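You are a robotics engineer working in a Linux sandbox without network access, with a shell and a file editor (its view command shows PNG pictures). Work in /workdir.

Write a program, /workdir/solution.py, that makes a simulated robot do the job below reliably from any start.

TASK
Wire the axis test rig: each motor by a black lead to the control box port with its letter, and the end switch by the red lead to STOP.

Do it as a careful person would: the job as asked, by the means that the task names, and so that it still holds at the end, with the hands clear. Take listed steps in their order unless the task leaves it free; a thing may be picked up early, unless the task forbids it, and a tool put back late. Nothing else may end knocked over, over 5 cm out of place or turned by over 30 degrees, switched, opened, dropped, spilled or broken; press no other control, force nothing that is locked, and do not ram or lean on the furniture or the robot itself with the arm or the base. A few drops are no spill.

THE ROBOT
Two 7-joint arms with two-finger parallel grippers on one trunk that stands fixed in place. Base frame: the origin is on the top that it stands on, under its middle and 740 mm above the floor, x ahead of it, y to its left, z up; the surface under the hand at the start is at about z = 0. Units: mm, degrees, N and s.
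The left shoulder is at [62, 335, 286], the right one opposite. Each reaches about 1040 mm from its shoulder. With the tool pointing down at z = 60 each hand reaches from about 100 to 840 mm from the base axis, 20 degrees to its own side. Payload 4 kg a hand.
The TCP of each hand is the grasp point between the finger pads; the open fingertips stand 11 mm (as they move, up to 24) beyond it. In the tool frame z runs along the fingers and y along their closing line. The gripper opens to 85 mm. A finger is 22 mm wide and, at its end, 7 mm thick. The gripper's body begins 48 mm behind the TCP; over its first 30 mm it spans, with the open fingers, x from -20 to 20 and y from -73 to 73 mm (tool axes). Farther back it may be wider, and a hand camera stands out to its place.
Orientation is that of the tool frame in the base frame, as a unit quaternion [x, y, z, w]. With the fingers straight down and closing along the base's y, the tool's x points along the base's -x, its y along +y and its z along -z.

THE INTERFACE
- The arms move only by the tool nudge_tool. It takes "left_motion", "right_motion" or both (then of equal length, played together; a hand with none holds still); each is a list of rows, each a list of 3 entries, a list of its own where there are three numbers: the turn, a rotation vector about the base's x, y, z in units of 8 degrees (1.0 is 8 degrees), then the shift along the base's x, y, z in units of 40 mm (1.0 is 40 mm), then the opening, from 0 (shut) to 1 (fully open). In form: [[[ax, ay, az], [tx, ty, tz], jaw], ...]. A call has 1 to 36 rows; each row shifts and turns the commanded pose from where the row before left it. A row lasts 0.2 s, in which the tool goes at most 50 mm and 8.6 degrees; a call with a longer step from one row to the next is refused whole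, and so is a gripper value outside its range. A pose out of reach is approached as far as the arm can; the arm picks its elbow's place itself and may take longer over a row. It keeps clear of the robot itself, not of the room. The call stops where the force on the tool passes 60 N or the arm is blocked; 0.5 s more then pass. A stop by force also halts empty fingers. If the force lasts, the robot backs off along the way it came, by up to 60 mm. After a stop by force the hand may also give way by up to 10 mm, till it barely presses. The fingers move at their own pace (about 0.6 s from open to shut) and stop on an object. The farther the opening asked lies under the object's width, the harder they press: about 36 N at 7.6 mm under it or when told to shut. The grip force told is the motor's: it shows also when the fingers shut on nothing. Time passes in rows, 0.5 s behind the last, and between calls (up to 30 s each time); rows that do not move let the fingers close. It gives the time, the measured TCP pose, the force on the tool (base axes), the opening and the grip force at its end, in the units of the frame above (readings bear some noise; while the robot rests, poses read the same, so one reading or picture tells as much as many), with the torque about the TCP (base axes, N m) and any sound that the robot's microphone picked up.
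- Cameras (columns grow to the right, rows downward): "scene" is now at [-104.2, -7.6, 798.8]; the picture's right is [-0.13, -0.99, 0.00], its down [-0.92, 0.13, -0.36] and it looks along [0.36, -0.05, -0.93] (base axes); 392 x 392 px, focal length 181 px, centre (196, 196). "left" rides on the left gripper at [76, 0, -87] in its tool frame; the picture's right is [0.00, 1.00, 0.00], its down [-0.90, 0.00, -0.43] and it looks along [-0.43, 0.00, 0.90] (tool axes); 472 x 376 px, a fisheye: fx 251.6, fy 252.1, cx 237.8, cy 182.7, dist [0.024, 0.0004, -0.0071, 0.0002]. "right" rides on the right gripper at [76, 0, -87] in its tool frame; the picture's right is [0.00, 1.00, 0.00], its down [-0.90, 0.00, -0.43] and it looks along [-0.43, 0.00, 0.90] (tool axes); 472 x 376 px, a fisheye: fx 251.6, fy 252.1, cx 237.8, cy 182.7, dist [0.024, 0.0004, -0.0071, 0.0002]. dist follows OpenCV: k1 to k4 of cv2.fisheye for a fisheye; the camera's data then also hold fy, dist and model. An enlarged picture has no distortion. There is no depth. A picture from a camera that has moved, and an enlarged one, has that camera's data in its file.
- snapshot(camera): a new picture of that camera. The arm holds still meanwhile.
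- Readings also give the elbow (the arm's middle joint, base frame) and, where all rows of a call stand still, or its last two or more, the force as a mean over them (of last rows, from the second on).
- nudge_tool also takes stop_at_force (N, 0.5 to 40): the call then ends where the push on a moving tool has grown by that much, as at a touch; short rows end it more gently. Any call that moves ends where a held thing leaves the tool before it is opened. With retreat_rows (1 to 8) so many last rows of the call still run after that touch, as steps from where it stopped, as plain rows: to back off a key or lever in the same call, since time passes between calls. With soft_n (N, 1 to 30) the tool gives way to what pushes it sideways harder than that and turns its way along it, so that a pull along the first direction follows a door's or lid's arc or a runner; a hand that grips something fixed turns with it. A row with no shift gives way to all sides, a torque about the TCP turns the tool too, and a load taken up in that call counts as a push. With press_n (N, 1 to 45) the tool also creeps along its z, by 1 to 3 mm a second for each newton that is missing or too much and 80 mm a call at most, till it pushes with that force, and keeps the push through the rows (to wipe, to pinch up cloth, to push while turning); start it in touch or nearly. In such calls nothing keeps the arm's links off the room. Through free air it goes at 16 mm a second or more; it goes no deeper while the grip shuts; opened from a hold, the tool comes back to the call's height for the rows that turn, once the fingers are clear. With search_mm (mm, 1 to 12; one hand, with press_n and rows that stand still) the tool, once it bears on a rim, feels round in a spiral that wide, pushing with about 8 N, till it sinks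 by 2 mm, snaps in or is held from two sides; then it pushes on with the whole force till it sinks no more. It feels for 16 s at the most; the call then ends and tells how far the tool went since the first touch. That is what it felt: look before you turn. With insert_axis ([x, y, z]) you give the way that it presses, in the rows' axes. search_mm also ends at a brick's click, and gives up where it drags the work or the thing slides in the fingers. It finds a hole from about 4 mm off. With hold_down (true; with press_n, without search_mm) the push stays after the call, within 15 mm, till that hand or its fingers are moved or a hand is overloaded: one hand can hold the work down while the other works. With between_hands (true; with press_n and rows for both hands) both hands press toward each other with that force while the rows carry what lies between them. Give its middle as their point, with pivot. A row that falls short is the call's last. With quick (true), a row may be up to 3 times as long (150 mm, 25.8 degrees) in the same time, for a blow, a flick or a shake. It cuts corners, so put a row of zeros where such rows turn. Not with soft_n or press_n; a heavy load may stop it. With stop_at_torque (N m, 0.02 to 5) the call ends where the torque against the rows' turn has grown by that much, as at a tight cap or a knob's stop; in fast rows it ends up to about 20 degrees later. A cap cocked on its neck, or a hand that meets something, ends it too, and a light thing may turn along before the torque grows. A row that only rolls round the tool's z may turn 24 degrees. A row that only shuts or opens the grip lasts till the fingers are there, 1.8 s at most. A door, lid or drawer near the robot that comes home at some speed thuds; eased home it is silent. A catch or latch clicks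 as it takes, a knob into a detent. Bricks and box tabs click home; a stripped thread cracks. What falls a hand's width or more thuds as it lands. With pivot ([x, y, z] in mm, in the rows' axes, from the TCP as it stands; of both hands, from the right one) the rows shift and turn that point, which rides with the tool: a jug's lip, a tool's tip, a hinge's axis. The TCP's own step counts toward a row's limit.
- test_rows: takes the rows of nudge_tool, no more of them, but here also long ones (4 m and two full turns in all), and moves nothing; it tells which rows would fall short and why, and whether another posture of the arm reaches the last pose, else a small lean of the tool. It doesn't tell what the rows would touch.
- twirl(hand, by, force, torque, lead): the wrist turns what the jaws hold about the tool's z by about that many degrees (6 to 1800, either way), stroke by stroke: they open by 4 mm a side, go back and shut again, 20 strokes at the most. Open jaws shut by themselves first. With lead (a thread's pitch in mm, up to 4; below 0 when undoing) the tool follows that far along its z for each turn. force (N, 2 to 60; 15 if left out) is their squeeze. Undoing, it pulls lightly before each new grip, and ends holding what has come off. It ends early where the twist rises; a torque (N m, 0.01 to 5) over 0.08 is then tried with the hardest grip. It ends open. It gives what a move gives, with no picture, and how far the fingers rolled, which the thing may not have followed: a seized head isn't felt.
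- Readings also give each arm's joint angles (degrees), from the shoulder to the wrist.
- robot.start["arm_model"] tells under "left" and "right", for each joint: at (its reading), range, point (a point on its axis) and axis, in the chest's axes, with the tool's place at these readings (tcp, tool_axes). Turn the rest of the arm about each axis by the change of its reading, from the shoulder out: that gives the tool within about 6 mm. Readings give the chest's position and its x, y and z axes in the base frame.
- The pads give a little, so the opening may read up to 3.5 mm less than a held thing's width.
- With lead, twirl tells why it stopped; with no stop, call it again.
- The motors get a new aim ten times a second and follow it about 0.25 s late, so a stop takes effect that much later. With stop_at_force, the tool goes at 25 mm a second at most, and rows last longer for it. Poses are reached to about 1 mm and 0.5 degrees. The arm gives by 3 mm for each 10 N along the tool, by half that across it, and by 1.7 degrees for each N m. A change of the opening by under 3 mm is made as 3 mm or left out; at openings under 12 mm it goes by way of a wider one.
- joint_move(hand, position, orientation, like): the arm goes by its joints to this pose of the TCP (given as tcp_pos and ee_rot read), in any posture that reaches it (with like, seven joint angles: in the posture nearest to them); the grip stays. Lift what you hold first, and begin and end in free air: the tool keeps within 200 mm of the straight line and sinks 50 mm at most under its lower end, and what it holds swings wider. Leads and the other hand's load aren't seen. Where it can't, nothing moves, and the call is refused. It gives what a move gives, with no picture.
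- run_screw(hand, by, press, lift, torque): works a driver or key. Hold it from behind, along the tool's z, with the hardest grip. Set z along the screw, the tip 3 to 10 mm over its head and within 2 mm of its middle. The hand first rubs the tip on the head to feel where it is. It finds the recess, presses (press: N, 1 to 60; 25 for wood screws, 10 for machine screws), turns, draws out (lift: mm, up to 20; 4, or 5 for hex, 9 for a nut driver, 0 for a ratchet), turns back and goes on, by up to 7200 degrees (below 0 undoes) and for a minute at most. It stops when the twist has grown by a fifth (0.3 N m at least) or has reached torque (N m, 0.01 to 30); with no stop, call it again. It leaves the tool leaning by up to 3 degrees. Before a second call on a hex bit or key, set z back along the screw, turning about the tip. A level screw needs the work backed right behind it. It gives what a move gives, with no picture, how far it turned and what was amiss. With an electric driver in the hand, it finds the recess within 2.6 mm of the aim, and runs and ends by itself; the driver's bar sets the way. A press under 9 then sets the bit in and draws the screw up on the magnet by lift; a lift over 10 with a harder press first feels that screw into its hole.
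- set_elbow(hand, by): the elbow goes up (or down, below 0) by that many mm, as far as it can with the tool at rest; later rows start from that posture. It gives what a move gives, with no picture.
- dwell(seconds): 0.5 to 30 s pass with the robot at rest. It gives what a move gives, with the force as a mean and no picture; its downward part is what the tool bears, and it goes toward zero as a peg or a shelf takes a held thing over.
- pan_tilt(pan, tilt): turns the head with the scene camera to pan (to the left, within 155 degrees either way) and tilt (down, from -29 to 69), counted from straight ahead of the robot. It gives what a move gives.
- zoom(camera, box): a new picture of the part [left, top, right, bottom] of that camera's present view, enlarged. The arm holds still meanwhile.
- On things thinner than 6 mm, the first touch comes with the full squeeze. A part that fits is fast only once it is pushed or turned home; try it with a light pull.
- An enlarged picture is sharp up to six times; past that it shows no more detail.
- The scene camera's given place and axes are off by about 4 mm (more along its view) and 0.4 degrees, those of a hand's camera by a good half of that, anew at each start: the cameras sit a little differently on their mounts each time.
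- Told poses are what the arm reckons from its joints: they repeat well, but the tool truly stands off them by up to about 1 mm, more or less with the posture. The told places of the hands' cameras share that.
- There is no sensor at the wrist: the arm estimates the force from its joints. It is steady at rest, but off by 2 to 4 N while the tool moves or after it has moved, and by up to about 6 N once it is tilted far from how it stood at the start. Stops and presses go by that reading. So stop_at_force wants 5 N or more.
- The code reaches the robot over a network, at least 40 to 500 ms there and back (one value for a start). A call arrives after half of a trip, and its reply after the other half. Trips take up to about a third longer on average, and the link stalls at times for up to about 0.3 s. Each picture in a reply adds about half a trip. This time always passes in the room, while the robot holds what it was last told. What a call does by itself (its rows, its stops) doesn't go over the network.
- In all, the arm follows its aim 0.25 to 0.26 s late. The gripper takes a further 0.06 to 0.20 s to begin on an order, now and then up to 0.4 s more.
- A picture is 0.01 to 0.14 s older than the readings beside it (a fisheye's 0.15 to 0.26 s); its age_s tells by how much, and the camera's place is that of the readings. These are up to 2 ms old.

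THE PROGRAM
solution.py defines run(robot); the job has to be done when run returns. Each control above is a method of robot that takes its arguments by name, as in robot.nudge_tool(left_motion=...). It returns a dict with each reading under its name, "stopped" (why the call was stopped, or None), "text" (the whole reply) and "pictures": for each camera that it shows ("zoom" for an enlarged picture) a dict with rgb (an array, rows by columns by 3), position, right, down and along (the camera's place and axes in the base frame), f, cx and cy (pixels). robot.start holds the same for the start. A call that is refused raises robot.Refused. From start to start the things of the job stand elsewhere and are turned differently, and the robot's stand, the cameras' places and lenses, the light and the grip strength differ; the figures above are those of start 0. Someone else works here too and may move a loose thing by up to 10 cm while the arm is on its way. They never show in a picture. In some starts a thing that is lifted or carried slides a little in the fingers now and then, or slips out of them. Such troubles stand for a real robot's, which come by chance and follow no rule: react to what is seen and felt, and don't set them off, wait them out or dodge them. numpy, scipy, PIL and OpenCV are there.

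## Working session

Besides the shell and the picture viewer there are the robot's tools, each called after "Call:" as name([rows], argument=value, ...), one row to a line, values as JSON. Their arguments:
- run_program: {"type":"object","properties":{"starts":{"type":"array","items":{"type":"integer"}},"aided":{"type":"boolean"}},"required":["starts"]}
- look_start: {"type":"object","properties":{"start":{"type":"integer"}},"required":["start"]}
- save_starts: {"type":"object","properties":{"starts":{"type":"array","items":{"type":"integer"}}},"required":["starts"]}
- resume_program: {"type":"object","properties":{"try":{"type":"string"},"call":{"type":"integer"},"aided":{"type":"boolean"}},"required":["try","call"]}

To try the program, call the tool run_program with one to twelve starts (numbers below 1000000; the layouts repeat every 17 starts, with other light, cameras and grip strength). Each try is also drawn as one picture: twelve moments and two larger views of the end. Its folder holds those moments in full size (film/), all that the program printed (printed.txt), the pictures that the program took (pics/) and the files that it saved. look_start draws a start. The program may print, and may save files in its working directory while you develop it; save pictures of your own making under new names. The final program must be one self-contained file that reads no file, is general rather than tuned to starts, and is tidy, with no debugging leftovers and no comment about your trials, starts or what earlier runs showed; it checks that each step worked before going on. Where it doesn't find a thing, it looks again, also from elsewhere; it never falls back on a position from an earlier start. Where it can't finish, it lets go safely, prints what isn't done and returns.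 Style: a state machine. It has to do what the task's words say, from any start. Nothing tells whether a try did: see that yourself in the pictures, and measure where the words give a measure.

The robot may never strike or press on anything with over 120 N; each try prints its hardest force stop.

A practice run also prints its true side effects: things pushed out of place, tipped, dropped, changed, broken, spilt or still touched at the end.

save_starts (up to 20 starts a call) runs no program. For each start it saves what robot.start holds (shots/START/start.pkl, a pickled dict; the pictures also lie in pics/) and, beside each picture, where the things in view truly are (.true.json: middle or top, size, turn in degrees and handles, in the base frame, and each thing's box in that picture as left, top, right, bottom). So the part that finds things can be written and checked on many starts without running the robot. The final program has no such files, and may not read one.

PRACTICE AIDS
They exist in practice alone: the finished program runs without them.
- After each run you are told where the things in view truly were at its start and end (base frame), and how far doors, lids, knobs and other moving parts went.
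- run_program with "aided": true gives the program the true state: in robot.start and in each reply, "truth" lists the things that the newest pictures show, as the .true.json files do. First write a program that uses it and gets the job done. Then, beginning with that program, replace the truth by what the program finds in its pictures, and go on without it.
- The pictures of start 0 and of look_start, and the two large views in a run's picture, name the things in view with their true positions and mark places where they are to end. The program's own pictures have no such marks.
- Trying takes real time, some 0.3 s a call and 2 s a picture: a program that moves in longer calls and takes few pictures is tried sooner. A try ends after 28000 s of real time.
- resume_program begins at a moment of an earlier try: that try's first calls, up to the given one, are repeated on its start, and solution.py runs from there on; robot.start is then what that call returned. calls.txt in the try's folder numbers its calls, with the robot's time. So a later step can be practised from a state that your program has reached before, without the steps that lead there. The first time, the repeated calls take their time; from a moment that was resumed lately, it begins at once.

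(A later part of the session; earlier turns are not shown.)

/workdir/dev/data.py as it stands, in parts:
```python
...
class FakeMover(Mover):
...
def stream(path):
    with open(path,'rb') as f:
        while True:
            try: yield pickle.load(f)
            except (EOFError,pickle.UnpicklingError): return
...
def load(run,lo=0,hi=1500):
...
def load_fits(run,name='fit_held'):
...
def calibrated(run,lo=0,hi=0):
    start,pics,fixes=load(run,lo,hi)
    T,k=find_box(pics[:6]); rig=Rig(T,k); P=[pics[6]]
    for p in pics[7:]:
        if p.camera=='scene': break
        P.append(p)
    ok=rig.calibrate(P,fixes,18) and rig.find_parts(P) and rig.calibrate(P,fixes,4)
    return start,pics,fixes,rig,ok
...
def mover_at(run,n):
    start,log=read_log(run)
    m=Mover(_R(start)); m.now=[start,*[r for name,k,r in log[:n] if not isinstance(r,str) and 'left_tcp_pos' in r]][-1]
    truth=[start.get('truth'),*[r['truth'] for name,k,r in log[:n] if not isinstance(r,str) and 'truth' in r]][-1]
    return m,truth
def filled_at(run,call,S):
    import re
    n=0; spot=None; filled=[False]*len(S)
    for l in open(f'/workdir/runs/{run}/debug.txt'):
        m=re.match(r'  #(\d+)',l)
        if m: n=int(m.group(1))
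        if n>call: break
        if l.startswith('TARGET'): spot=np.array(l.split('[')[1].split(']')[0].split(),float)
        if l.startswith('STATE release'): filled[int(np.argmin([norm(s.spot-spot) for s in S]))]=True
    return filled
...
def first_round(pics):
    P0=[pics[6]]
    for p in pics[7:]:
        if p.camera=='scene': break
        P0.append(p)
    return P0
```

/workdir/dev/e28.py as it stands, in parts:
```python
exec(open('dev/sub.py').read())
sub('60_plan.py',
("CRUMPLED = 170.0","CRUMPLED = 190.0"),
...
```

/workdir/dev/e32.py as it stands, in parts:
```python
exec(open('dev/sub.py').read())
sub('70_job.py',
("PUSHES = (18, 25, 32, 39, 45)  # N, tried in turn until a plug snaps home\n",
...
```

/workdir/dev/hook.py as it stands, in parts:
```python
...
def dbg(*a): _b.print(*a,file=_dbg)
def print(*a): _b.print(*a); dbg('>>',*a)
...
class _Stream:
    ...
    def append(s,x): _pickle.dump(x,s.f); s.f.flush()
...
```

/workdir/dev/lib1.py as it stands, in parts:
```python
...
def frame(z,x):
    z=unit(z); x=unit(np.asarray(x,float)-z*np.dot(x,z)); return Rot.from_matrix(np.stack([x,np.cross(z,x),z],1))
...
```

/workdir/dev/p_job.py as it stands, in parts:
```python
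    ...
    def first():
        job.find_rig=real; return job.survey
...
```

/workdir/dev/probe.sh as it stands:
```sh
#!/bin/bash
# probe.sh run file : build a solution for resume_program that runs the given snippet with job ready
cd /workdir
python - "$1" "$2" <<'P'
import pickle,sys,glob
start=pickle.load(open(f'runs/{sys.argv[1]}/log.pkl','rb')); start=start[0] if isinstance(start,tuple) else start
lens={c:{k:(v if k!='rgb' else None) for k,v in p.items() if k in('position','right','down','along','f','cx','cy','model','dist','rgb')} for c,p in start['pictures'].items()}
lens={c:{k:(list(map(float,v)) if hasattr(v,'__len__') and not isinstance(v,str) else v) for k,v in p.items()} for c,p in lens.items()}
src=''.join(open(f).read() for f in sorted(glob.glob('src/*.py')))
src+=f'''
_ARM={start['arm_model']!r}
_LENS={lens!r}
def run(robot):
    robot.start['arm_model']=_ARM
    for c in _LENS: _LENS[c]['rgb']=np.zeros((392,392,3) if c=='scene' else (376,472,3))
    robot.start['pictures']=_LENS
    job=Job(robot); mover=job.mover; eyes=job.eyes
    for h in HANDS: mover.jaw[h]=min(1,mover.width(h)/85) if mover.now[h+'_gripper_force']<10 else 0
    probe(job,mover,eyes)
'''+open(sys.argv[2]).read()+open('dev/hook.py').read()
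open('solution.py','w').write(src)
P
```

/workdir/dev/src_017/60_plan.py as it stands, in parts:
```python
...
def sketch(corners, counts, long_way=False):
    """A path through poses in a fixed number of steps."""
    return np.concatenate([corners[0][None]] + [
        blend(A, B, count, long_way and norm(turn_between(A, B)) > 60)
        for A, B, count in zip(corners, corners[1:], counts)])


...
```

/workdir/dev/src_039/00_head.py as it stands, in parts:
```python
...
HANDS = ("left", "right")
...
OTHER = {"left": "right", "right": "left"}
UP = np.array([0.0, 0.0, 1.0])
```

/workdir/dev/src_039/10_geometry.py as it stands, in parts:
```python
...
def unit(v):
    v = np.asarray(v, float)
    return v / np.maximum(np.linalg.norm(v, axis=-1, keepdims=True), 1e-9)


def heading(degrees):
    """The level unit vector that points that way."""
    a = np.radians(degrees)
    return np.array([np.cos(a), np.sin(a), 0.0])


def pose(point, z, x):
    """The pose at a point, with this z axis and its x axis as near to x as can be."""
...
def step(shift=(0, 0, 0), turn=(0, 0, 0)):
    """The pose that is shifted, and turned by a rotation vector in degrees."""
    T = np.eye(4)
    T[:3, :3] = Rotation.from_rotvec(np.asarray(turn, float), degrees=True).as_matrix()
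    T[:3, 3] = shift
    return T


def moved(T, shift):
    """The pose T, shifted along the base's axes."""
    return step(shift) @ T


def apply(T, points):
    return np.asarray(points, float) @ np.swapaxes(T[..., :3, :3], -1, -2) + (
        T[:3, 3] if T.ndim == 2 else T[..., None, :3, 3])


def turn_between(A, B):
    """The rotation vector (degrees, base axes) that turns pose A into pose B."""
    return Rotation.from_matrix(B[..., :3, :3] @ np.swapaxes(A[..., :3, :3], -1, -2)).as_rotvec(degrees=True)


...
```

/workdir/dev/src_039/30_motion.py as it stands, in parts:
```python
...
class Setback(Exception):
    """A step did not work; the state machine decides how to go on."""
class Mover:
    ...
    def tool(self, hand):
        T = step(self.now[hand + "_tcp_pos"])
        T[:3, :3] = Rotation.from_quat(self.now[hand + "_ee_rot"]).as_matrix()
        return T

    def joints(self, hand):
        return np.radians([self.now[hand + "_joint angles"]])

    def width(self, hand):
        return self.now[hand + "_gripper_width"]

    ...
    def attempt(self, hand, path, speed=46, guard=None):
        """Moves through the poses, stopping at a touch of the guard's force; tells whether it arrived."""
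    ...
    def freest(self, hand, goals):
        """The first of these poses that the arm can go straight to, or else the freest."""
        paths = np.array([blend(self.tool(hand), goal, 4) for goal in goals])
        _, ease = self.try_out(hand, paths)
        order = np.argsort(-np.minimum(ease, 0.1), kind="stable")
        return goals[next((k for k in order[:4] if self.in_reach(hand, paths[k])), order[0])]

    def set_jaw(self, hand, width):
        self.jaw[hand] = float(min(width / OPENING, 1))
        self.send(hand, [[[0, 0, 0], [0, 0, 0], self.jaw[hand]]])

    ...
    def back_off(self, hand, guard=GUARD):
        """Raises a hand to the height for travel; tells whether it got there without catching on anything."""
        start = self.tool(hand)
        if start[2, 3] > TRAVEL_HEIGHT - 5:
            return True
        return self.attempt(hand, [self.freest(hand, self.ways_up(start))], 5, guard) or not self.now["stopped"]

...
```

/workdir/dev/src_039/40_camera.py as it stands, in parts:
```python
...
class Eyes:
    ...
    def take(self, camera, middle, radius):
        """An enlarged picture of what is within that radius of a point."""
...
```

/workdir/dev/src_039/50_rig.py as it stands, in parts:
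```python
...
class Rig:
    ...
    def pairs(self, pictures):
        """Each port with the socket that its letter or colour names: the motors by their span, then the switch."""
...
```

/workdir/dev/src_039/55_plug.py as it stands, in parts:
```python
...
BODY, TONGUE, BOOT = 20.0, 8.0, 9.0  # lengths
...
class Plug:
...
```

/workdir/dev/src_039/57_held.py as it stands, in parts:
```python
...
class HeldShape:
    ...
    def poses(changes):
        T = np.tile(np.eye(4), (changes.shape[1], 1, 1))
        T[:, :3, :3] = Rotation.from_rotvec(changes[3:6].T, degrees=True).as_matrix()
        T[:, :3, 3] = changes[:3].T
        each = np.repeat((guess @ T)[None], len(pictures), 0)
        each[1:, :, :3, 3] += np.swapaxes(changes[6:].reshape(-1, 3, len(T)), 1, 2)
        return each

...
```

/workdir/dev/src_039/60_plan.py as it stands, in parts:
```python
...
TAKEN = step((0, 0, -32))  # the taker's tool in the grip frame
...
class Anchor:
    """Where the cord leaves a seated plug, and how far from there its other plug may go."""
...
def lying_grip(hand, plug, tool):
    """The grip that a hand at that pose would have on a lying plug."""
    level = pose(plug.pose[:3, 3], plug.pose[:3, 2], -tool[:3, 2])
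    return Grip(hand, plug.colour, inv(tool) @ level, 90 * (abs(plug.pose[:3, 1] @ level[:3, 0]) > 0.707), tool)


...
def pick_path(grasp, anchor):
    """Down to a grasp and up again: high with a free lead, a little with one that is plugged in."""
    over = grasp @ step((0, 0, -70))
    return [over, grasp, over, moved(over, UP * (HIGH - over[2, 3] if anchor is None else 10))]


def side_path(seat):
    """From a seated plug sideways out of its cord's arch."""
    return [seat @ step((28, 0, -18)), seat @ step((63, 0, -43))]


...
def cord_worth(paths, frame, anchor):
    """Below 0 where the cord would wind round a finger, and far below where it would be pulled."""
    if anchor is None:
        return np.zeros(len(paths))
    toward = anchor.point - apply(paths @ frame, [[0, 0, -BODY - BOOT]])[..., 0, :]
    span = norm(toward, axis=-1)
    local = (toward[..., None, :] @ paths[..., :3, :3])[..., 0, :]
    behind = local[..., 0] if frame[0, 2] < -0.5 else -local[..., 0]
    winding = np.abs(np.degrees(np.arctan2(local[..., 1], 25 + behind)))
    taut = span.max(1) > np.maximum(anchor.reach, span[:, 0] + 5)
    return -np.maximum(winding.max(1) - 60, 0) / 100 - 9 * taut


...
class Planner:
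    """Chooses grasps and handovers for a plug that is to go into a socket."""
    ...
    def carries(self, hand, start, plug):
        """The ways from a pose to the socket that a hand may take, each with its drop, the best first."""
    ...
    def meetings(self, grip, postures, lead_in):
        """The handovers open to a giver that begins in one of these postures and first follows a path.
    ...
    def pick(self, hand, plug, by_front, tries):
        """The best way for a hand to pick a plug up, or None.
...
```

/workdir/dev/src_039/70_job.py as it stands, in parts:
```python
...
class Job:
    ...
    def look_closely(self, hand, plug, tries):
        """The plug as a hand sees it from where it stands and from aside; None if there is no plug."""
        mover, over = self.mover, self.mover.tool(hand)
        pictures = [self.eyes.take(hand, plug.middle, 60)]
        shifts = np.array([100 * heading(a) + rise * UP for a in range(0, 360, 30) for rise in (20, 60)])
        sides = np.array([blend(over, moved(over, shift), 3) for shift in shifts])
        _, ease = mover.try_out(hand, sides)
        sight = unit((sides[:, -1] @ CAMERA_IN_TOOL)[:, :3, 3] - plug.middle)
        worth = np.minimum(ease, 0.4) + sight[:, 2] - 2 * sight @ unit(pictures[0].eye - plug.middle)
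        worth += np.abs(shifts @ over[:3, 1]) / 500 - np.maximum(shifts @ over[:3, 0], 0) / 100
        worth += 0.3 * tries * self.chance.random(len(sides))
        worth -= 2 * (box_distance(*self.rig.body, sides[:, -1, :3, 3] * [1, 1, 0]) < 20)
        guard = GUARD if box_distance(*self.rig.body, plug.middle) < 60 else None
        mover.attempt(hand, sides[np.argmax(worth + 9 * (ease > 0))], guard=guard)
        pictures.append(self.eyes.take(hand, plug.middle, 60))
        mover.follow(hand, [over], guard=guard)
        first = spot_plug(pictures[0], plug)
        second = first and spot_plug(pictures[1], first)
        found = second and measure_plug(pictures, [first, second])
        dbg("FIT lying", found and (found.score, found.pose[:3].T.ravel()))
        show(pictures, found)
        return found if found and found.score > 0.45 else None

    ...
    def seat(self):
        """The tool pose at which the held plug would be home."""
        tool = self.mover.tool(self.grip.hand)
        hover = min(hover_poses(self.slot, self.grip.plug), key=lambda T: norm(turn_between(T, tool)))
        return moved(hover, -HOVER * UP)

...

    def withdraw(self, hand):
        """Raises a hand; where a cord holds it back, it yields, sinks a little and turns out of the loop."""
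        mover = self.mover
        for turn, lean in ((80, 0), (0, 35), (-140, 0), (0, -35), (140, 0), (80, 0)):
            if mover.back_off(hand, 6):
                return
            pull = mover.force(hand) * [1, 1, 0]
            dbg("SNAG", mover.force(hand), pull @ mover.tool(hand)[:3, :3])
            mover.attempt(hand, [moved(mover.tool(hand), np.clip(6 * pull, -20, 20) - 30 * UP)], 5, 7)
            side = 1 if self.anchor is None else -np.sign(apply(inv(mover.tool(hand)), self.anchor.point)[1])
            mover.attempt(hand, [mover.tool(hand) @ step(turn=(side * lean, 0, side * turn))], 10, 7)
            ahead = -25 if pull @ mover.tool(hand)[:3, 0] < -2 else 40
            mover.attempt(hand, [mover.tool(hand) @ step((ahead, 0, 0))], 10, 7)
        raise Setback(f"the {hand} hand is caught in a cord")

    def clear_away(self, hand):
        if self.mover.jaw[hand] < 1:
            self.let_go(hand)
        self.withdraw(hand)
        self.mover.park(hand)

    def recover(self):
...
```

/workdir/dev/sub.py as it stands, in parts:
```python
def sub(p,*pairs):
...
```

View /workdir/dev/a.png

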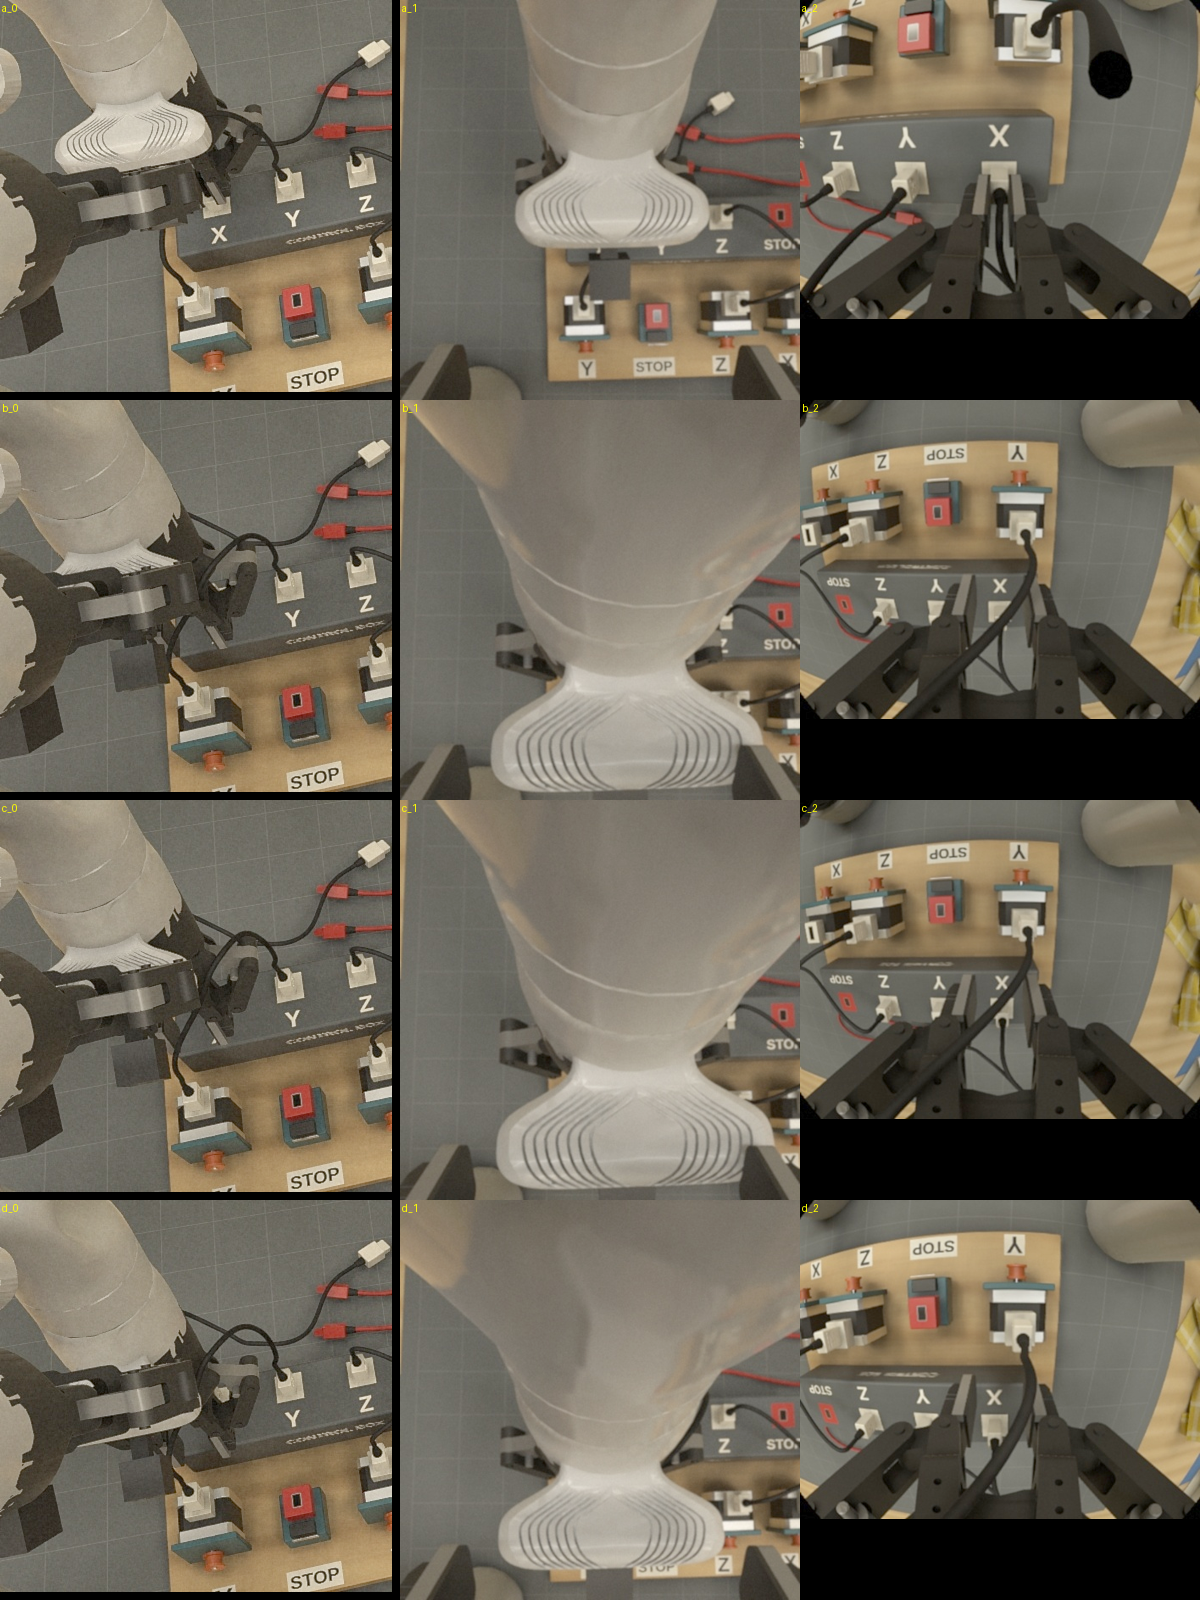

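```bash
cd /workdir && python - <<'EOF'
exec(open('dev/sub.py').read())
sub('70_job.py',
(('''    def withdraw(self, hand):''','''    def clear_away'''),'''    def withdraw(self, hand):
        """Raises a hand. Where a cord has hooked over a knuckle, the hand sinks until it is slack and backs
        out of the loop with that knuckle lowered; it tries each side in turn."""
        mover = self.mover
        if mover.back_off(hand, 6):
            return
        slack = moved(mover.tool(hand), -15 * UP)
        dbg("SNAG", slack[:3, 3])
        for angle in (90, 270, 180, 0, 135, 225, 45, 315):
            way = unit(slack[:3, :3] @ heading(angle) * [1, 1, 0])
            outs = [slack @ step(turn=lean * np.cross(way, UP) @ slack[:3, :3]) for lean in (25, 0)]
            mover.attempt(hand, [slack], 5, 7)
            out = mover.freest(hand, [moved(T, length * way + 15 * UP) for length in (110, 70) for T in outs])
            free = mover.attempt(hand, [out], 5, 6)
            dbg("OUT", angle, free, (mover.tool(hand) - slack)[:3, 3], turn_between(slack, mover.tool(hand)), mover.pops)
            if free and mover.back_off(hand, 6):
                return
        mover.attempt(hand, [slack], 5, 7)
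        raise Setback(f"the {hand} hand is caught in a cord")

'''))
EOF
cat > dev/p_snag.py <<'EOF'
def probe(job,mover,eyes):
    hand=min(HANDS,key=lambda h:mover.tool(h)[2,3]); seat=mover.tool(hand); c=seat[:3,3]
    mover.things=[]
    def look(tag):
        p=eyes.take('scene',c,170); cv2.imwrite(f's_{tag}_0.jpg',p.rgb.astype(np.uint8)[...,::-1])
        r=job.mover.robot.snapshot(camera=hand); cv2.imwrite(f's_{tag}_2.jpg',r['pictures'][hand]['rgb'][...,::-1])
    if mover.width(hand)<20:
        mover.set_jaw(hand,28); mover.attempt(hand,side_path(mover.tool(hand)),4,7)
    look('a')
    real=globals()['dbg']; k=[0]
    def spy(*a):
        real(*a)
        if a[0] in('SNAG','OUT'): _b.print(*a); k[0]+=1; look(f'b{k[0]:02d}')
    globals()['dbg']=spy
    try: job.withdraw(hand); print('free',mover.pops)
    except Setback as e: print(e)
    look('z')
EOF
dev/probe.sh 039_start212 dev/p_snag.py && python -c "import solution" && rm -f debug.txt; python - <<'EOF'
import numpy as np
from scipy.spatial.transform import Rotation as R
way=np.array([1.,0,0]); v=25*np.cross(way,[0,0,1]); print('trailing knuckle goes to',R.from_rotvec(v,degrees=True).apply(-60*way+[0,0,50]))
EOF
```

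```text
trailing knuckle goes to [-75.50938031   0.          19.95829365]
```

Call:
resume_program(try="039_start212", call=574)

```text
start 212: the program ran to its end; ended at 1259 s after 21 calls; force stops 0; side effects: none; picture: runs/042_start212/film.png
truly, at the start (base frame, mm): black motor lead middle [445.0, 130.0, 12.0]; motor plug middle [420.0, 226.0, 6.0], turned 174.0 degrees; motor plug middle [460.0, 226.0, 6.0], turned 133.0 degrees; black motor lead middle [532.0, 46.0, 14.0]; motor plug middle [494.0, 137.0, 6.0], turned -167.0 degrees; motor plug middle [534.0, 142.0, 6.0], turned 139.0 degrees; black motor lead middle [-15.0, -176.0, 8.0]; motor plug middle [71.0, -208.0, 6.0], turned 138.0 degrees; motor plug middle [51.0, -244.0, 6.0], turned -62.0 degrees; red switch lead middle [336.0, 8.0, 13.0]; switch plug middle [323.0, 106.0, 6.0], turned 176.0 degrees; switch plug middle [363.0, 101.0, 6.0], turned 135.0 degrees; axis test rig middle [192.0, 108.0, 34.0], turned -88.0 degrees; yellow towel middle [247.0, 556.0, 19.0], its own corners [[304.0, 503.0, 1.0], [344.0, 577.0, 1.0], [125.0, 589.0, 1.0], [178.0, 426.0, 1.0]], 27% lying open
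truly, at the end (base frame, mm): black motor lead middle [216.0, 23.0, 108.0]; motor plug middle [261.0, 80.0, 67.0], turned -90.0 degrees; motor plug middle [175.0, 72.0, 79.0], turned -86.0 degrees; black motor lead middle [224.0, 176.0, 165.0]; motor plug middle [258.0, 140.0, 67.0], turned -88.0 degrees; motor plug middle [171.0, 215.0, 79.0], turned 92.0 degrees; black motor lead middle [317.0, 161.0, 67.0]; motor plug middle [257.0, 200.0, 67.0], turned -88.0 degrees; motor plug middle [404.0, 64.0, 7.0], turned -57.0 degrees; red switch lead middle [341.0, 6.0, 4.0]; switch plug middle [329.0, 105.0, 9.0], turned 173.0 degrees; switch plug middle [370.0, 98.0, 10.0], turned 160.0 degrees; axis test rig middle [192.0, 108.0, 34.0], turned -88.0 degrees; yellow towel middle [247.0, 556.0, 19.0], its own corners [[304.0, 503.0, 1.0], [344.0, 577.0, 1.0], [125.0, 589.0, 1.0], [178.0, 426.0, 1.0]], 27% lying open; orange terminal plug middle [312.0, 716.0, 18.0], turned -90.0 degrees; memory stick middle [268.0, 716.0, 28.0], turned -90.0 degrees
SNAG [200.7 196.  136.1]
OUT 90 True [ -2.6 109.8  14.1] [25.2  0.7  0.4] 0
free 0
cpu 0.2 calls 21 MB 105
```

```bash
cd /workdir && dev/probe.sh 039_start212 dev/p_snag.py && sed -i 's/for angle in (90, 270, 180, 0, 135, 225, 45, 315):/for angle in (270, 315, 0, 225, 180, 135, 45, 90):/' solution.py && python -c "import solution" && rm -f debug.txt
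```

```text
(no output)
```

Call:
resume_program(try="039_start212", call=574)

```text
start 212: the program ran to its end; ended at 1300 s after 51 calls; force stops 0; side effects: none; picture: runs/043_start212/film.png
truly, at the start (base frame, mm): black motor lead middle [445.0, 130.0, 12.0]; motor plug middle [420.0, 226.0, 6.0], turned 174.0 degrees; motor plug middle [460.0, 226.0, 6.0], turned 133.0 degrees; black motor lead middle [532.0, 46.0, 14.0]; motor plug middle [494.0, 137.0, 6.0], turned -167.0 degrees; motor plug middle [534.0, 142.0, 6.0], turned 139.0 degrees; black motor lead middle [-15.0, -176.0, 8.0]; motor plug middle [71.0, -208.0, 6.0], turned 138.0 degrees; motor plug middle [51.0, -244.0, 6.0], turned -62.0 degrees; red switch lead middle [336.0, 8.0, 13.0]; switch plug middle [323.0, 106.0, 6.0], turned 176.0 degrees; switch plug middle [363.0, 101.0, 6.0], turned 135.0 degrees; axis test rig middle [192.0, 108.0, 34.0], turned -88.0 degrees; yellow towel middle [247.0, 556.0, 19.0], its own corners [[304.0, 503.0, 1.0], [344.0, 577.0, 1.0], [125.0, 589.0, 1.0], [178.0, 426.0, 1.0]], 27% lying open
truly, at the end (base frame, mm): black motor lead middle [216.0, 23.0, 108.0]; motor plug middle [261.0, 80.0, 67.0], turned -90.0 degrees; motor plug middle [175.0, 71.0, 79.0], turned -86.0 degrees; black motor lead middle [225.0, 163.0, 165.0]; motor plug middle [259.0, 140.0, 67.0], turned -88.0 degrees; motor plug middle [171.0, 214.0, 80.0], turned 92.0 degrees; black motor lead middle [317.0, 161.0, 67.0]; motor plug middle [257.0, 200.0, 67.0], turned -88.0 degrees; motor plug middle [404.0, 64.0, 7.0], turned -57.0 degrees; red switch lead middle [341.0, 6.0, 4.0]; switch plug middle [329.0, 105.0, 9.0], turned 173.0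 degrees; switch plug middle [370.0, 98.0, 10.0], turned 160.0 degrees; axis test rig middle [192.0, 108.0, 34.0], turned -88.0 degrees; yellow towel middle [247.0, 556.0, 19.0], its own corners [[304.0, 503.0, 1.0], [344.0, 577.0, 1.0], [125.0, 589.0, 1.0], [178.0, 426.0, 1.0]], 27% lying open; orange terminal plug middle [312.0, 716.0, 18.0], turned -90.0 degrees; memory stick middle [268.0, 716.0, 28.0], turned -90.0 degrees
SNAG [200.7 196.  136.1]
OUT 270 False [  1.6 -27.2   3.2] [-6.9 -0.1  0.1] 0
OUT 315 False [-25.6 -25.7   3.9] [-6.8  6.4 -0.1] 0
OUT 0 False [-62.7  -0.7   6.9] [-0.4 15.7 -0.1] 0
OUT 225 False [ 35.5 -34.1   2.8] [-7.6 -8.5 -0.4] 0
OUT 180 False [75.3  2.3  7.9] [  1.2 -18.   -0.4] 0
OUT 135 True [75.1 79.8 15.7] [ 18.  -16.7   0. ] 0
free 0
cpu 0.3 calls 51 MB 105
```

```bash
cd /workdir && cat > dev/t50.py <<'EOF'
# winding of the cord round the taker, from the handover to the socket, for second plugs
exec(open('/workdir/dev/data.py').read())
import re
rows=[]
for d in sorted(glob.glob('runs/028_*')+glob.glob('runs/034_*')+glob.glob('runs/036_*')):
    run=d[5:]; ev=[]; n=0
    for l in open(d+'/debug.txt'):
        m=re.match(r'  #(\d+)',l)
        if m: n=int(m.group(1))
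        elif l.startswith(('STATE','TARGET','SNAG','SLOTSCORE')): ev.append((n,l.strip()))
    it=stream(d+'/log.pkl'); first=next(it); poses={}
    for k,(name,a,r) in enumerate(first[1] if isinstance(first,tuple) else it,1):
        if not isinstance(r,str) and 'left_tcp_pos' in r:
            m=FakeMover(r); poses[k]=({h:m.tool(h) for h in HANDS},name,a,{h:m.width(h) for h in HANDS})
    at=lambda n: poses[max(k for k in poses if k<=n)]
    last=None; second=False; cur=None
    for n,l in ev:
        if l.startswith('TARGET'): spot=np.array(l.split('[')[1].split(']')[0].split(),float); second=spot[1]<0
        if l=='STATE carry': cur=dict(run=run,a=n,second=second,spot=spot,scores=[],snag=0,anchor=last); rows.append(cur)
        if l=='STATE aim_plug' and 'b' not in cur:
            cur['b']=n; h=min(HANDS,key=lambda h:at(n)[3][h]); T=at(cur['a'])[0][h]; path=[T]
            for k in range(cur['a']+1,n+1):
                if k in poses and poses[k][1]=='nudge_tool' and h+'_motion' in poses[k][2]:
                    for turn,shift,_ in poses[k][2][h+'_motion']:
                        T=T.copy(); T[:3,:3]=step(turn=8*np.array(turn))[:3,:3]@T[:3,:3]; T[:3,3]+=40*np.array(shift); path.append(T)
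            cur['path']=np.array(path); cur['hand']=h
        if l.startswith('SLOTSCORE') and cur: cur['scores'].append(float(l.split()[1]))
        if l.startswith('SNAG') and cur: cur['snag']+=1
        if l=='STATE release':
            cur['done']=True
            if not second: last=apply(at(n)[0][cur['hand']],(0,0,-7))
pickle.dump(rows,open('dev/wind.pkl','wb'))
EOF
python dev/t50.py; cat > dev/t51.py <<'EOF'
exec(open('/workdir/dev/data.py').read())
rows=[r for r in pickle.load(open('dev/wind.pkl','rb')) if r['second'] and 'path' in r and r['anchor'] is not None]
out=[]
for r in rows:
    local=apply(inv(r['path']),r['anchor'][None])[:,0]-[0,0,3]
    az=np.degrees(np.unwrap(np.arctan2(local[:,1],-local[:,0])))
    w=np.abs(np.degrees(np.arctan2(local[:,1],25-local[:,0]))).max()
    out.append((abs(az[-1]),f"{r['run'][:3]}_{r['run'][9:]}@{r['b']} x{r['spot'][0]:.0f} az {az[0]:.0f}>{az[-1]:.0f} max{np.abs(az).max():.0f} w{w:.0f} l0 {local[0].round().astype(int).tolist()} "+('HID ' if r['scores'] and r['scores'][0]<.85 else '')+('BLIND ' if r['scores'] and r['scores'][-1]<.85 else '')+'SNAG'*r['snag']+('' if r.get('done') else ' FAIL')))
for _,l in sorted(out): print(l)
EOF
python dev/t51.py
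```

```text
Traceback (most recent call last):
  File "/workdir/dev/t50.py", line 11, in <module>
    it=stream(d+'/log.pkl'); first=next(it); poses={}
                                   ~~~~^^^^
  File "<string>", line 8, in stream
FileNotFoundError: [Errno 2] No such file or directory: 'runs/028_start30/log.pkl'
Traceback (most recent call last):
  File "/workdir/dev/t51.py", line 2, in <module>
    rows=[r for r in pickle.load(open('dev/wind.pkl','rb')) if r['second'] and 'path' in r and r['anchor'] is not None]
                                 ~~~~^^^^^^^^^^^^^^^^^^^^^
FileNotFoundError: [Errno 2] No such file or directory: 'dev/wind.pkl'
```

```bash
cd /workdir && sed -i "s|    run=d\[5:\]; ev=\[\]; n=0|    run=d[5:]; ev=[]; n=0\n    if not glob.glob(d+'/log.pkl'): continue|" dev/t50.py && python dev/t50.py && python dev/t51.py | cut -c1-110
```

```text
028_24@265 x36 az 33>3 max45 w38 l0 [-149, 97, 16] 
036_136@233 x36 az -23>4 max23 w20 l0 [-162, -68, 1] 
034_108@182 x36 az 34>4 max45 w37 l0 [-149, 100, 14] 
028_26@185 x36 az 11>4 max17 w14 l0 [-171, 34, -18] 
036_123@183 x36 az 34>4 max51 w42 l0 [-148, 101, 9] 
028_21@189 x36 az 34>4 max51 w42 l0 [-151, 100, 14] 
028_22@185 x36 az 34>4 max46 w38 l0 [-148, 99, -1] HID BLIND 
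036_145@186 x36 az -33>4 max33 w29 l0 [-150, -97, 29] 
034_109@256 x36 az 33>5 max46 w38 l0 [-150, 98, 16] 
034_100@181 x36 az -13>5 max47 w36 l0 [-171, -39, -17] 
034_106@189 x36 az 34>5 max51 w42 l0 [-151, 101, 10] 
034_111@190 x36 az -33>5 max33 w29 l0 [-152, -98, 14] 
028_17@247 x36 az -24>6 max24 w21 l0 [-157, -70, 5] 
034_106@722 x108 az 12>-21 max21 w19 l0 [-179, 39, 30] 
034_109@696 x108 az -23>-21 max33 w28 l0 [-164, -71, -1] 
034_105@823 x108 az 65>-21 max65 w57 l0 [-62, 135, 125] 
036_122@632 x108 az 2>-22 max27 w24 l0 [-171, 5, -16] 
028_21@663 x108 az -23>-23 max38 w32 l0 [-161, -69, -1] 
034_105@668 x108 az -11>-24 max57 w45 l0 [-177, -35, 28]  FAIL
036_128@1404 x108 az 0>-24 max80 w56 l0 [-171, 1, -19] BLIND  FAIL
028_27@792 x108 az -33>-24 max78 w59 l0 [-150, -97, 3] 
036_123@556 x108 az 34>-24 max34 w30 l0 [-150, 102, 17] 
028_19@617 x108 az -34>-24 max35 w30 l0 [-150, -100, 1] 
036_126@628 x108 az -12>-24 max54 w44 l0 [-179, -37, 27] 
034_100@489 x108 az -11>-25 max56 w45 l0 [-184, -35, 26] HID BLIND SNAGSNAG
028_22@496 x108 az -24>-28 max37 w32 l0 [-163, -72, -5] 
034_104@1034 x-36 az 13>33 max33 w28 l0 [-162, 36, 35] 
034_105@998 x-36 az 12>35 max35 w30 l0 [-171, 37, 29] 
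036_123@1118 x-36 az 24>36 max42 w35 l0 [-161, 72, 2] 
028_22@688 x-36 az 11>36 max37 w32 l0 [-170, 33, 0] HID BLIND 
036_126@935 x-36 az 13>36 max36 w32 l0 [-160, 37, -17] 
034_103@1441 x-37 az -0>36 max36 w32 l0 [-169, -1, 27]  FAIL
036_122@854 x-36 az 12>37 max90 w56 l0 [-180, 39, 27] HID 
034_103@1300 x-36 az 23>37 max37 w32 l0 [-157, 67, -22] HID BLIND  FAIL
028_19@904 x-36 az 11>37 max37 w32 l0 [-156, 30, 30] SNAGSNAGSNAG
034_100@664 x-36 az 12>37 max37 w33 l0 [-175, 36, -8] 
028_27@944 x-36 az 11>37 max79 w54 l0 [-178, 34, 25] HID BLIND SNAGSNAGSNAG
036_119@791 x-36 az -34>38 max38 w33 l0 [-147, -99, 7] 
028_20@756 x-36 az 11>38 max96 w57 l0 [-180, 34, 26] 
034_108@814 x-36 az 10>38 max38 w33 l0 [-174, 32, -7] HID BLIND 
034_109@844 x-36 az 10>39 max40 w35 l0 [-171, 31, -4] HID BLIND  FAIL
028_26@384 x-108 az -2>-39 max42 w34 l0 [-170, -5, -12] 
036_119@330 x-108 az -1>-41 max44 w36 l0 [-170, -2, -4] 
028_18@380 x-108 az 34>-41 max41 w34 l0 [-150, 101, 20] 
028_33@336 x-108 az -13>-42 max51 w42 l0 [-170, -41, -14] 
028_17@504 x-108 az 0>-42 max42 w35 l0 [-172, 1, -15] 
036_128@1117 x-108 az 13>-42 max53 w38 l0 [-151, 36, 49] HID BLIND 
034_108@389 x-108 az -12>-42 max48 w39 l0 [-166, -36, -17] 
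034_103@477 x-108 az 33>-42 max42 w35 l0 [-152, 100, 14] 
036_138@413 x-108 az 11>-42 max43 w36 l0 [-173, 34, -17] 
036_137@381 x-108 az 33>-43 max43 w35 l0 [-151, 98, 19] 
028_19@409 x-108 az 40>45 max47 w40 l0 [-136, 114, 29] SNAGSNAGSNAG
028_22@346 x-108 az -33>46 max46 w39 l0 [-149, -98, 0] 
034_107@322 x-108 az -11>47 max47 w39 l0 [-180, -37, 28] 
028_29@338 x-108 az -33>47 max47 w39 l0 [-150, -99, -1] 
034_105@404 x-108 az -34>47 max47 w39 l0 [-149, -100, 2] 
036_121@413 x-108 az -0>47 max48 w40 l0 [-163, 0, -17] 
028_27@340 x-108 az -33>47 max47 w39 l0 [-149, -95, -4] 
028_20@346 x-108 az -12>47 max48 w40 l0 [-164, -36, -48] 
034_101@326 x-108 az -33>47 max47 w40 l0 [-149, -97, -2] 
036_123@329 x-108 az -34>48 max48 w40 l0 [-150, -100, 18] 
034_104@538 x-108 az -41>48 max87 w57 l0 [-121, -107, 36] 
036_126@407 x-108 az -23>48 max48 w40 l0 [-164, -69, -1] 
028_24@416 x-108 az -23>48 max48 w40 l0 [-164, -71, -1] 
028_21@343 x-108 az -33>48 max48 w40 l0 [-151, -99, 16] 
036_122@419 x-108 az -11>48 max48 w40 l0 [-170, -33, -17] 
034_100@328 x-108 az -23>48 max48 w40 l0 [-164, -70, -2] 
034_106@342 x-108 az -32>48 max48 w40 l0 [-149, -95, 15] 
036_136@379 x-108 az -1>49 max49 w41 l0 [-172, -4, -2] 
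036_120@377 x-108 az 24>49 max49 w41 l0 [-151, 67, 3] 
036_128@1014 x-108 az 32>49 max49 w41 l0 [-75, 47, 155]  FAIL
034_109@404 x-108 az -23>50 max50 w42 l0 [-164, -70, 2] 
036_145@448 x-108 az 0>50 max50 w42 l0 [-173, 0, -18] 
034_111@428 x-108 az -35>50 max87 w58 l0 [-143, -99, 12] 
036_137@1083 x-36 az 23>-51 max51 w45 l0 [-166, 70, 4] 
036_138@753 x-36 az -11>-52 max56 w48 l0 [-173, -35, -5] SNAG
036_121@818 x-36 az 12>-52 max53 w46 l0 [-173, 38, -11] SNAG
028_29@694 x-36 az 12>-52 max84 w59 l0 [-172, 35, -10] 
034_107@630 x-36 az 12>-52 max53 w47 l0 [-170, 37, -25] 
028_33@774 x-36 az -34>-52 max52 w46 l0 [-148, -101, 3] 
036_120@1027 x-36 az 23>-52 max53 w47 l0 [-162, 70, 5] 
034_109@925 x-36 az 10>-53 max54 w47 l0 [-165, 30, -8] HID BLIND 
028_18@966 x-36 az 23>-53 max54 w47 l0 [-164, 70, 4] 
028_24@1426 x-36 az 12>-54 max54 w47 l0 [-141, 31, 28] SNAGSNAGSNAGSNAGSNAGSNAGSNAG
036_126@840 x-36 az 13>-55 max55 w48 l0 [-160, 38, 41] HID  FAIL
036_136@1196 x-36 az 11>-55 max55 w48 l0 [-148, 30, 27] HID BLIND SNAG
034_104@727 x108 az -23>66 max66 w60 l0 [-159, -66, -7] 
036_138@603 x108 az -23>66 max66 w61 l0 [-160, -67, -7] 
034_103@816 x108 az 0>67 max107 w82 l0 [-177, 1, -16] 
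036_121@610 x108 az -23>67 max67 w61 l0 [-164, -69, 5] 
028_29@493 x108 az 24>67 max107 w85 l0 [-162, 71, -8] HID BLIND 
036_119@479 x108 az 12>67 max70 w63 l0 [-168, 35, -15] 
036_136@533 x108 az 13>68 max71 w64 l0 [-167, 40, -9] 
034_104@186 x36 az -11>-84 max84 w68 l0 [-177, -35, 31] 
036_119@183 x36 az -42>-84 max84 w68 l0 [-135, -120, 45] 
034_102@181 x36 az -23>-84 max85 w69 l0 [-163, -69, 2] 
028_20@186 x36 az 33>-85 max86 w70 l0 [-152, 100, 16] SNAG
028_29@188 x36 az 34>-85 max85 w69 l0 [-150, 100, 12] 
028_27@182 x36 az 33>-85 max86 w70 l0 [-150, 99, 16] SNAG
036_128@234 x36 az 1>-85 max85 w70 l0 [-172, 2, -20] 
036_121@186 x36 az -11>-86 max86 w70 l0 [-179, -35, 32] 
034_107@179 x36 az 33>-86 max86 w70 l0 [-151, 99, 8] 
028_19@183 x36 az -23>-87 max87 w71 l0 [-163, -69, 1] 
034_105@184 x36 az 34>-87 max87 w71 l0 [-149, 99, 14] HID 
036_138@184 x36 az -23>-87 max87 w71 l0 [-163, -70, 2] 
036_122@259 x36 az 34>-87 max88 w72 l0 [-151, 101, 12] SNAG
036_126@257 x36 az 34>-89 max90 w74 l0 [-148, 99, 12] 
036_120@182 x36 az 6>92 max92 w76 l0 [-162, 18, 39] 
034_103@259 x36 az 41>92 max92 w76 l0 [-135, 120, 37] HID BLIND 
036_137@223 x36 az 23>93 max95 w78 l0 [-167, 69, 2] 
028_18@222 x36 az 23>95 max95 w79 l0 [-164, 69, -1] 
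028_33@184 x36 az -12>95 max95 w79 l0 [-168, -35, -28] 
034_101@178 x36 az -11>95 max95 w79 l0 [-170, -34, -19] 
034_107@476 x108 az -12>-113 max115 w107 l0 [-170, -36, -18] 
034_108@665 x108 az -11>-113 max115 w107 l0 [-175, -35, -16] 
034_101@479 x108 az 12>-113 max113 w107 l0 [-171, 38, -12] 
028_24@740 x108 az -0>-113 max113 w107 l0 [-173, 0, -18] 
028_33@489 x108 az 12>-113 max113 w107 l0 [-170, 37, -17] 
028_20@610 x108 az -33>-293 max294 w86 l0 [-147, -97, -1] 
034_106@877 x-36 az 11>308 max308 w65 l0 [-172, 34, -13] 
028_21@816 x-36 az 12>308 max308 w65 l0 [-173, 37, -10] 
028_24@891 x-36 az 13>-321 max321 w62 l0 [-169, 38, -10] HID BLIND  FAIL
028_18@569 x108 az -0>336 max336 w62 l0 [-173, -1, -24] SNAGSNAG
036_137@571 x108 az -0>337 max337 w64 l0 [-176, -1, -6]  FAIL
036_137@656 x108 az -0>337 max337 w62 l0 [-175, 0, -14] HID SNAG
036_120@615 x108 az -0>338 max338 w62 l0 [-177, 0, 3] SNAG
034_101@700 x-36 az -11>398 max398 w179 l0 [-170, -34, -19] 
```

```bash
cd /workdir && python - <<'EOF'
exec(open('dev/sub.py').read())
sub('60_plan.py',
('''    winding = np.abs(np.degrees(np.arctan2(local[..., 1], 25 + behind)))
''','''    winding = np.abs(np.degrees(np.unwrap(np.arctan2(local[..., 1], behind))))
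'''),
('''"""Below 0 where the cord would wind round a finger,''','''"""Below 0 where the cord would wind round the fingers,'''))
EOF
cat > dev/t52.py <<'EOF'
exec(open('/workdir/dev/data.py').read())
import re
def dbg(*a): pass
new=cord_worth
def old(paths, frame, anchor):
    toward = anchor.point - apply(paths @ frame, [[0, 0, -BODY - BOOT]])[..., 0, :]
    span = norm(toward, axis=-1)
    local = (toward[..., None, :] @ paths[..., :3, :3])[..., 0, :]
    behind = local[..., 0] if frame[0, 2] < -0.5 else -local[..., 0]
    winding = np.abs(np.degrees(np.arctan2(local[..., 1], 25 + behind)))
    taut = span.max(1) > np.maximum(anchor.reach, span[:, 0] + 5)
    return -np.maximum(winding.max(1) - 60, 0) / 100 - 9 * taut
def az(path,frame,anchor,sign):
    t=anchor.point-apply(path@frame,[[0,0,-29]])[:,0]; l=(t[:,None]@path[:,:3,:3])[:,0]
    a=np.degrees(np.unwrap(np.arctan2(l[:,1],sign*l[:,0]))); return f'{a[0]:.0f}>{a[-1]:.0f}(max {np.abs(a).max():.0f})'
for item in sys.argv[1:]:
    run,call=item.split('@'); run=run.replace('_','_start'); call=int(call); n=0
    for l in open(f'runs/{run}/debug.txt'):
        m=re.match(r'  #(\d+)',l)
        if m: n=int(m.group(1))
        if n>call: break
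        if l.startswith('TARGET'): spot=np.array(l.split('[')[1].split(']')[0].split(),float); n0=n
        if l.startswith('FIT lying') and 'array' in l: v=np.array(l.split('array([')[1].split(']')[0].split(','),float)
    start,pics,fixes,rig,ok=calibrated(run); pairs=rig.pairs(first_round(pics))
    pair=min(pairs,key=lambda p:norm(p[1].spot-spot)); mover,_=mover_at(run,n0); mover.things=[rig.body]
    plug=Plug(pair[0].colour,pose(v[9:],v[6:9],v[:3]),1)
    anchor=Anchor(apply(rig.at(pair[0]),39*UP),max(240,norm(pair[0].spot-pair[1].spot)+20))
    for cord_worth in (old,new):
        P=Planner(mover,rig.at(pair[1]),anchor,[(0,None)])
        picks=[p for p in (P.pick(h,plug,True,0) for h in HANDS) if p]
        if not picks: print(item,cord_worth.__name__,'none'); continue
        p=max(picks,key=lambda p:p.worth); g=lying_grip(p.hand,plug,p.grasp); path=sketch(pick_path(p.grasp,anchor),(1,1,4))
        w,_,way,tq=P.meetings(g,[p.posture],path)[0]; T=way[-1]@g.frame@TAKEN; taker=OTHER[p.hand]
        keep=mover.now; mover.now=dict(keep); mover.now[taker+'_joint angles']=np.degrees(tq)
        cs=P.carries(taker,T,inv(TAKEN)@step(turn=(0,0,g.roll))); mover.now=keep
        print(item,cord_worth.__name__[:3],p.hand,f'{p.worth:.2f}','giver',az(way,g.frame,anchor,1),'taker',cs and az(cs[0][0],inv(TAKEN),anchor,-1),flush=True)
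EOF
(timeout 560 python dev/t52.py 028_20@610 034_106@877 028_21@816 028_24@891 028_27@944 034_105@998 > /tmp/o1 2>&1 &  timeout 560 python dev/t52.py 028_18@569 036_137@571 036_120@615 034_101@700 036_128@1404 028_29@493 036_121@186 > /tmp/o2 2>&1; wait); cat /tmp/o1 /tmp/o2
```

```text
Traceback (most recent call last):
  File "/workdir/dev/t52.py", line 26, in <module>
    plug=Plug(pair[0].colour,pose(v[9:],v[6:9],v[:3]),1)
                                  ^
NameError: name 'v' is not defined
Traceback (most recent call last):
  File "/workdir/dev/t52.py", line 26, in <module>
    plug=Plug(pair[0].colour,pose(v[9:],v[6:9],v[:3]),1)
                                  ^
NameError: name 'v' is not defined
```

```bash
cd /workdir && grep -h "FIT lying" runs/028_start20/debug.txt | head -2; grep -h "FIT lying" runs/036_start137/debug.txt | head -2
python - <<'EOF'
s=open('dev/t52.py').read()
s=s.replace("""        if l.startswith('FIT lying') and 'array' in l: v=np.array(l.split('array([')[1].split(']')[0].split(','),float)
""","")
s=s.replace("""plug=Plug(pair[0].colour,pose(v[9:],v[6:9],v[:3]),1)""","""plug=[f[3] for f in load_fits(run,'measure_plug') if f[0]<call][-1]""")
open('dev/t52.py','w').write(s)
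EOF
(timeout 560 python dev/t52.py 028_20@610 034_106@877 028_21@816 028_24@891 028_27@944 034_105@998 > /tmp/o1 2>&1 &  timeout 560 python dev/t52.py 028_18@569 036_137@571 036_120@615 034_101@700 036_128@1404 028_29@493 036_121@186 > /tmp/o2 2>&1; wait); cat /tmp/o1 /tmp/o2
```

```text
FIT lying 0.974025974025974 [ -0.   -0.    1.    1.    0.2   0.   -0.2   1.    0.  422.   85.5   5.8]
FIT lying 0.9733333333333334 [  -0.1   -0.5    0.9   -0.1   -0.9   -0.5    1.    -0.2    0.   449.9 -106.2    8.5]
FIT lying (np.float64(0.9459459459459459), array([  0. ,  -0. ,   1. ,  -0.2,   1. ,   0. ,  -1. ,  -0.2,   0. , 366.8, 513.2,   5.8]))
FIT lying (np.float64(0.9459459459459459), array([  0. ,  -0. ,   1. ,  -0.2,   1. ,   0. ,  -1. ,  -0.2,   0. , 374.9, 474.7,   5.8]))
028_20@610 old right 0.71 giver -147>-101(max 147) taker -7>67(max 67)
028_20@610 cor right 0.53 giver -153>-253(max 253) taker 36>67(max 67)
034_106@877 old right 0.68 giver -144>-247(max 247) taker 19>307(max 307)
034_106@877 cor left 0.35 giver -134>-82(max 134) taker -36>-53(max 53)
028_21@816 old right 0.70 giver -144>-247(max 247) taker 19>307(max 307)
028_21@816 cor left 0.36 giver -134>-82(max 134) taker -36>-53(max 53)
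028_24@891 old right 0.37 giver 134>113(max 134) taker 3>-323(max 323)
028_24@891 cor left 0.27 giver 142>113(max 153) taker 10>37(max 37)
028_27@944 old left 0.26 giver 173>259(max 259) taker -7>37(max 37)
028_27@944 cor left 0.20 giver 168>180(max 180) taker -4>37(max 38)
034_105@998 old right 0.06 giver -150>-259(max 259) taker 4>-323(max 323)
034_105@998 cor right -0.00 giver -158>-180(max 180) taker -4>37(max 39)
028_18@569 old right 0.53 giver -160>-180(max 180) taker 8>337(max 337)
028_18@569 cor right 0.36 giver -161>-247(max 247) taker 14>-23(max 33)
036_137@571 old right 0.98 giver -157>-180(max 180) taker 8>337(max 337)
036_137@571 cor right 0.64 giver -155>-247(max 247) taker 6>-23(max 23)
036_120@615 old right 1.00 giver -156>-180(max 180) taker 8>337(max 337)
036_120@615 cor right 0.67 giver -153>-247(max 247) taker 6>-23(max 23)
034_101@700 old left 0.73 giver 167>247(max 247) taker -10>37(max 37)
034_101@700 cor left 0.66 giver 167>247(max 247) taker -10>37(max 37)
036_128@1404 old right 1.14 giver -156>-247(max 247) taker 6>-23(max 23)
036_128@1404 cor right 1.07 giver -156>-247(max 247) taker 6>-23(max 23)
028_29@493 old right 0.96 giver 144>82(max 144) taker 36>67(max 67)
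028_29@493 cor right 0.76 giver 144>82(max 144) taker 36>67(max 67)
036_121@186 old left 0.53 giver -153>-101(max 186) taker -19>-86(max 86)
036_121@186 cor left 0.32 giver -157>-209(max 209) taker 14>-86(max 86)
```

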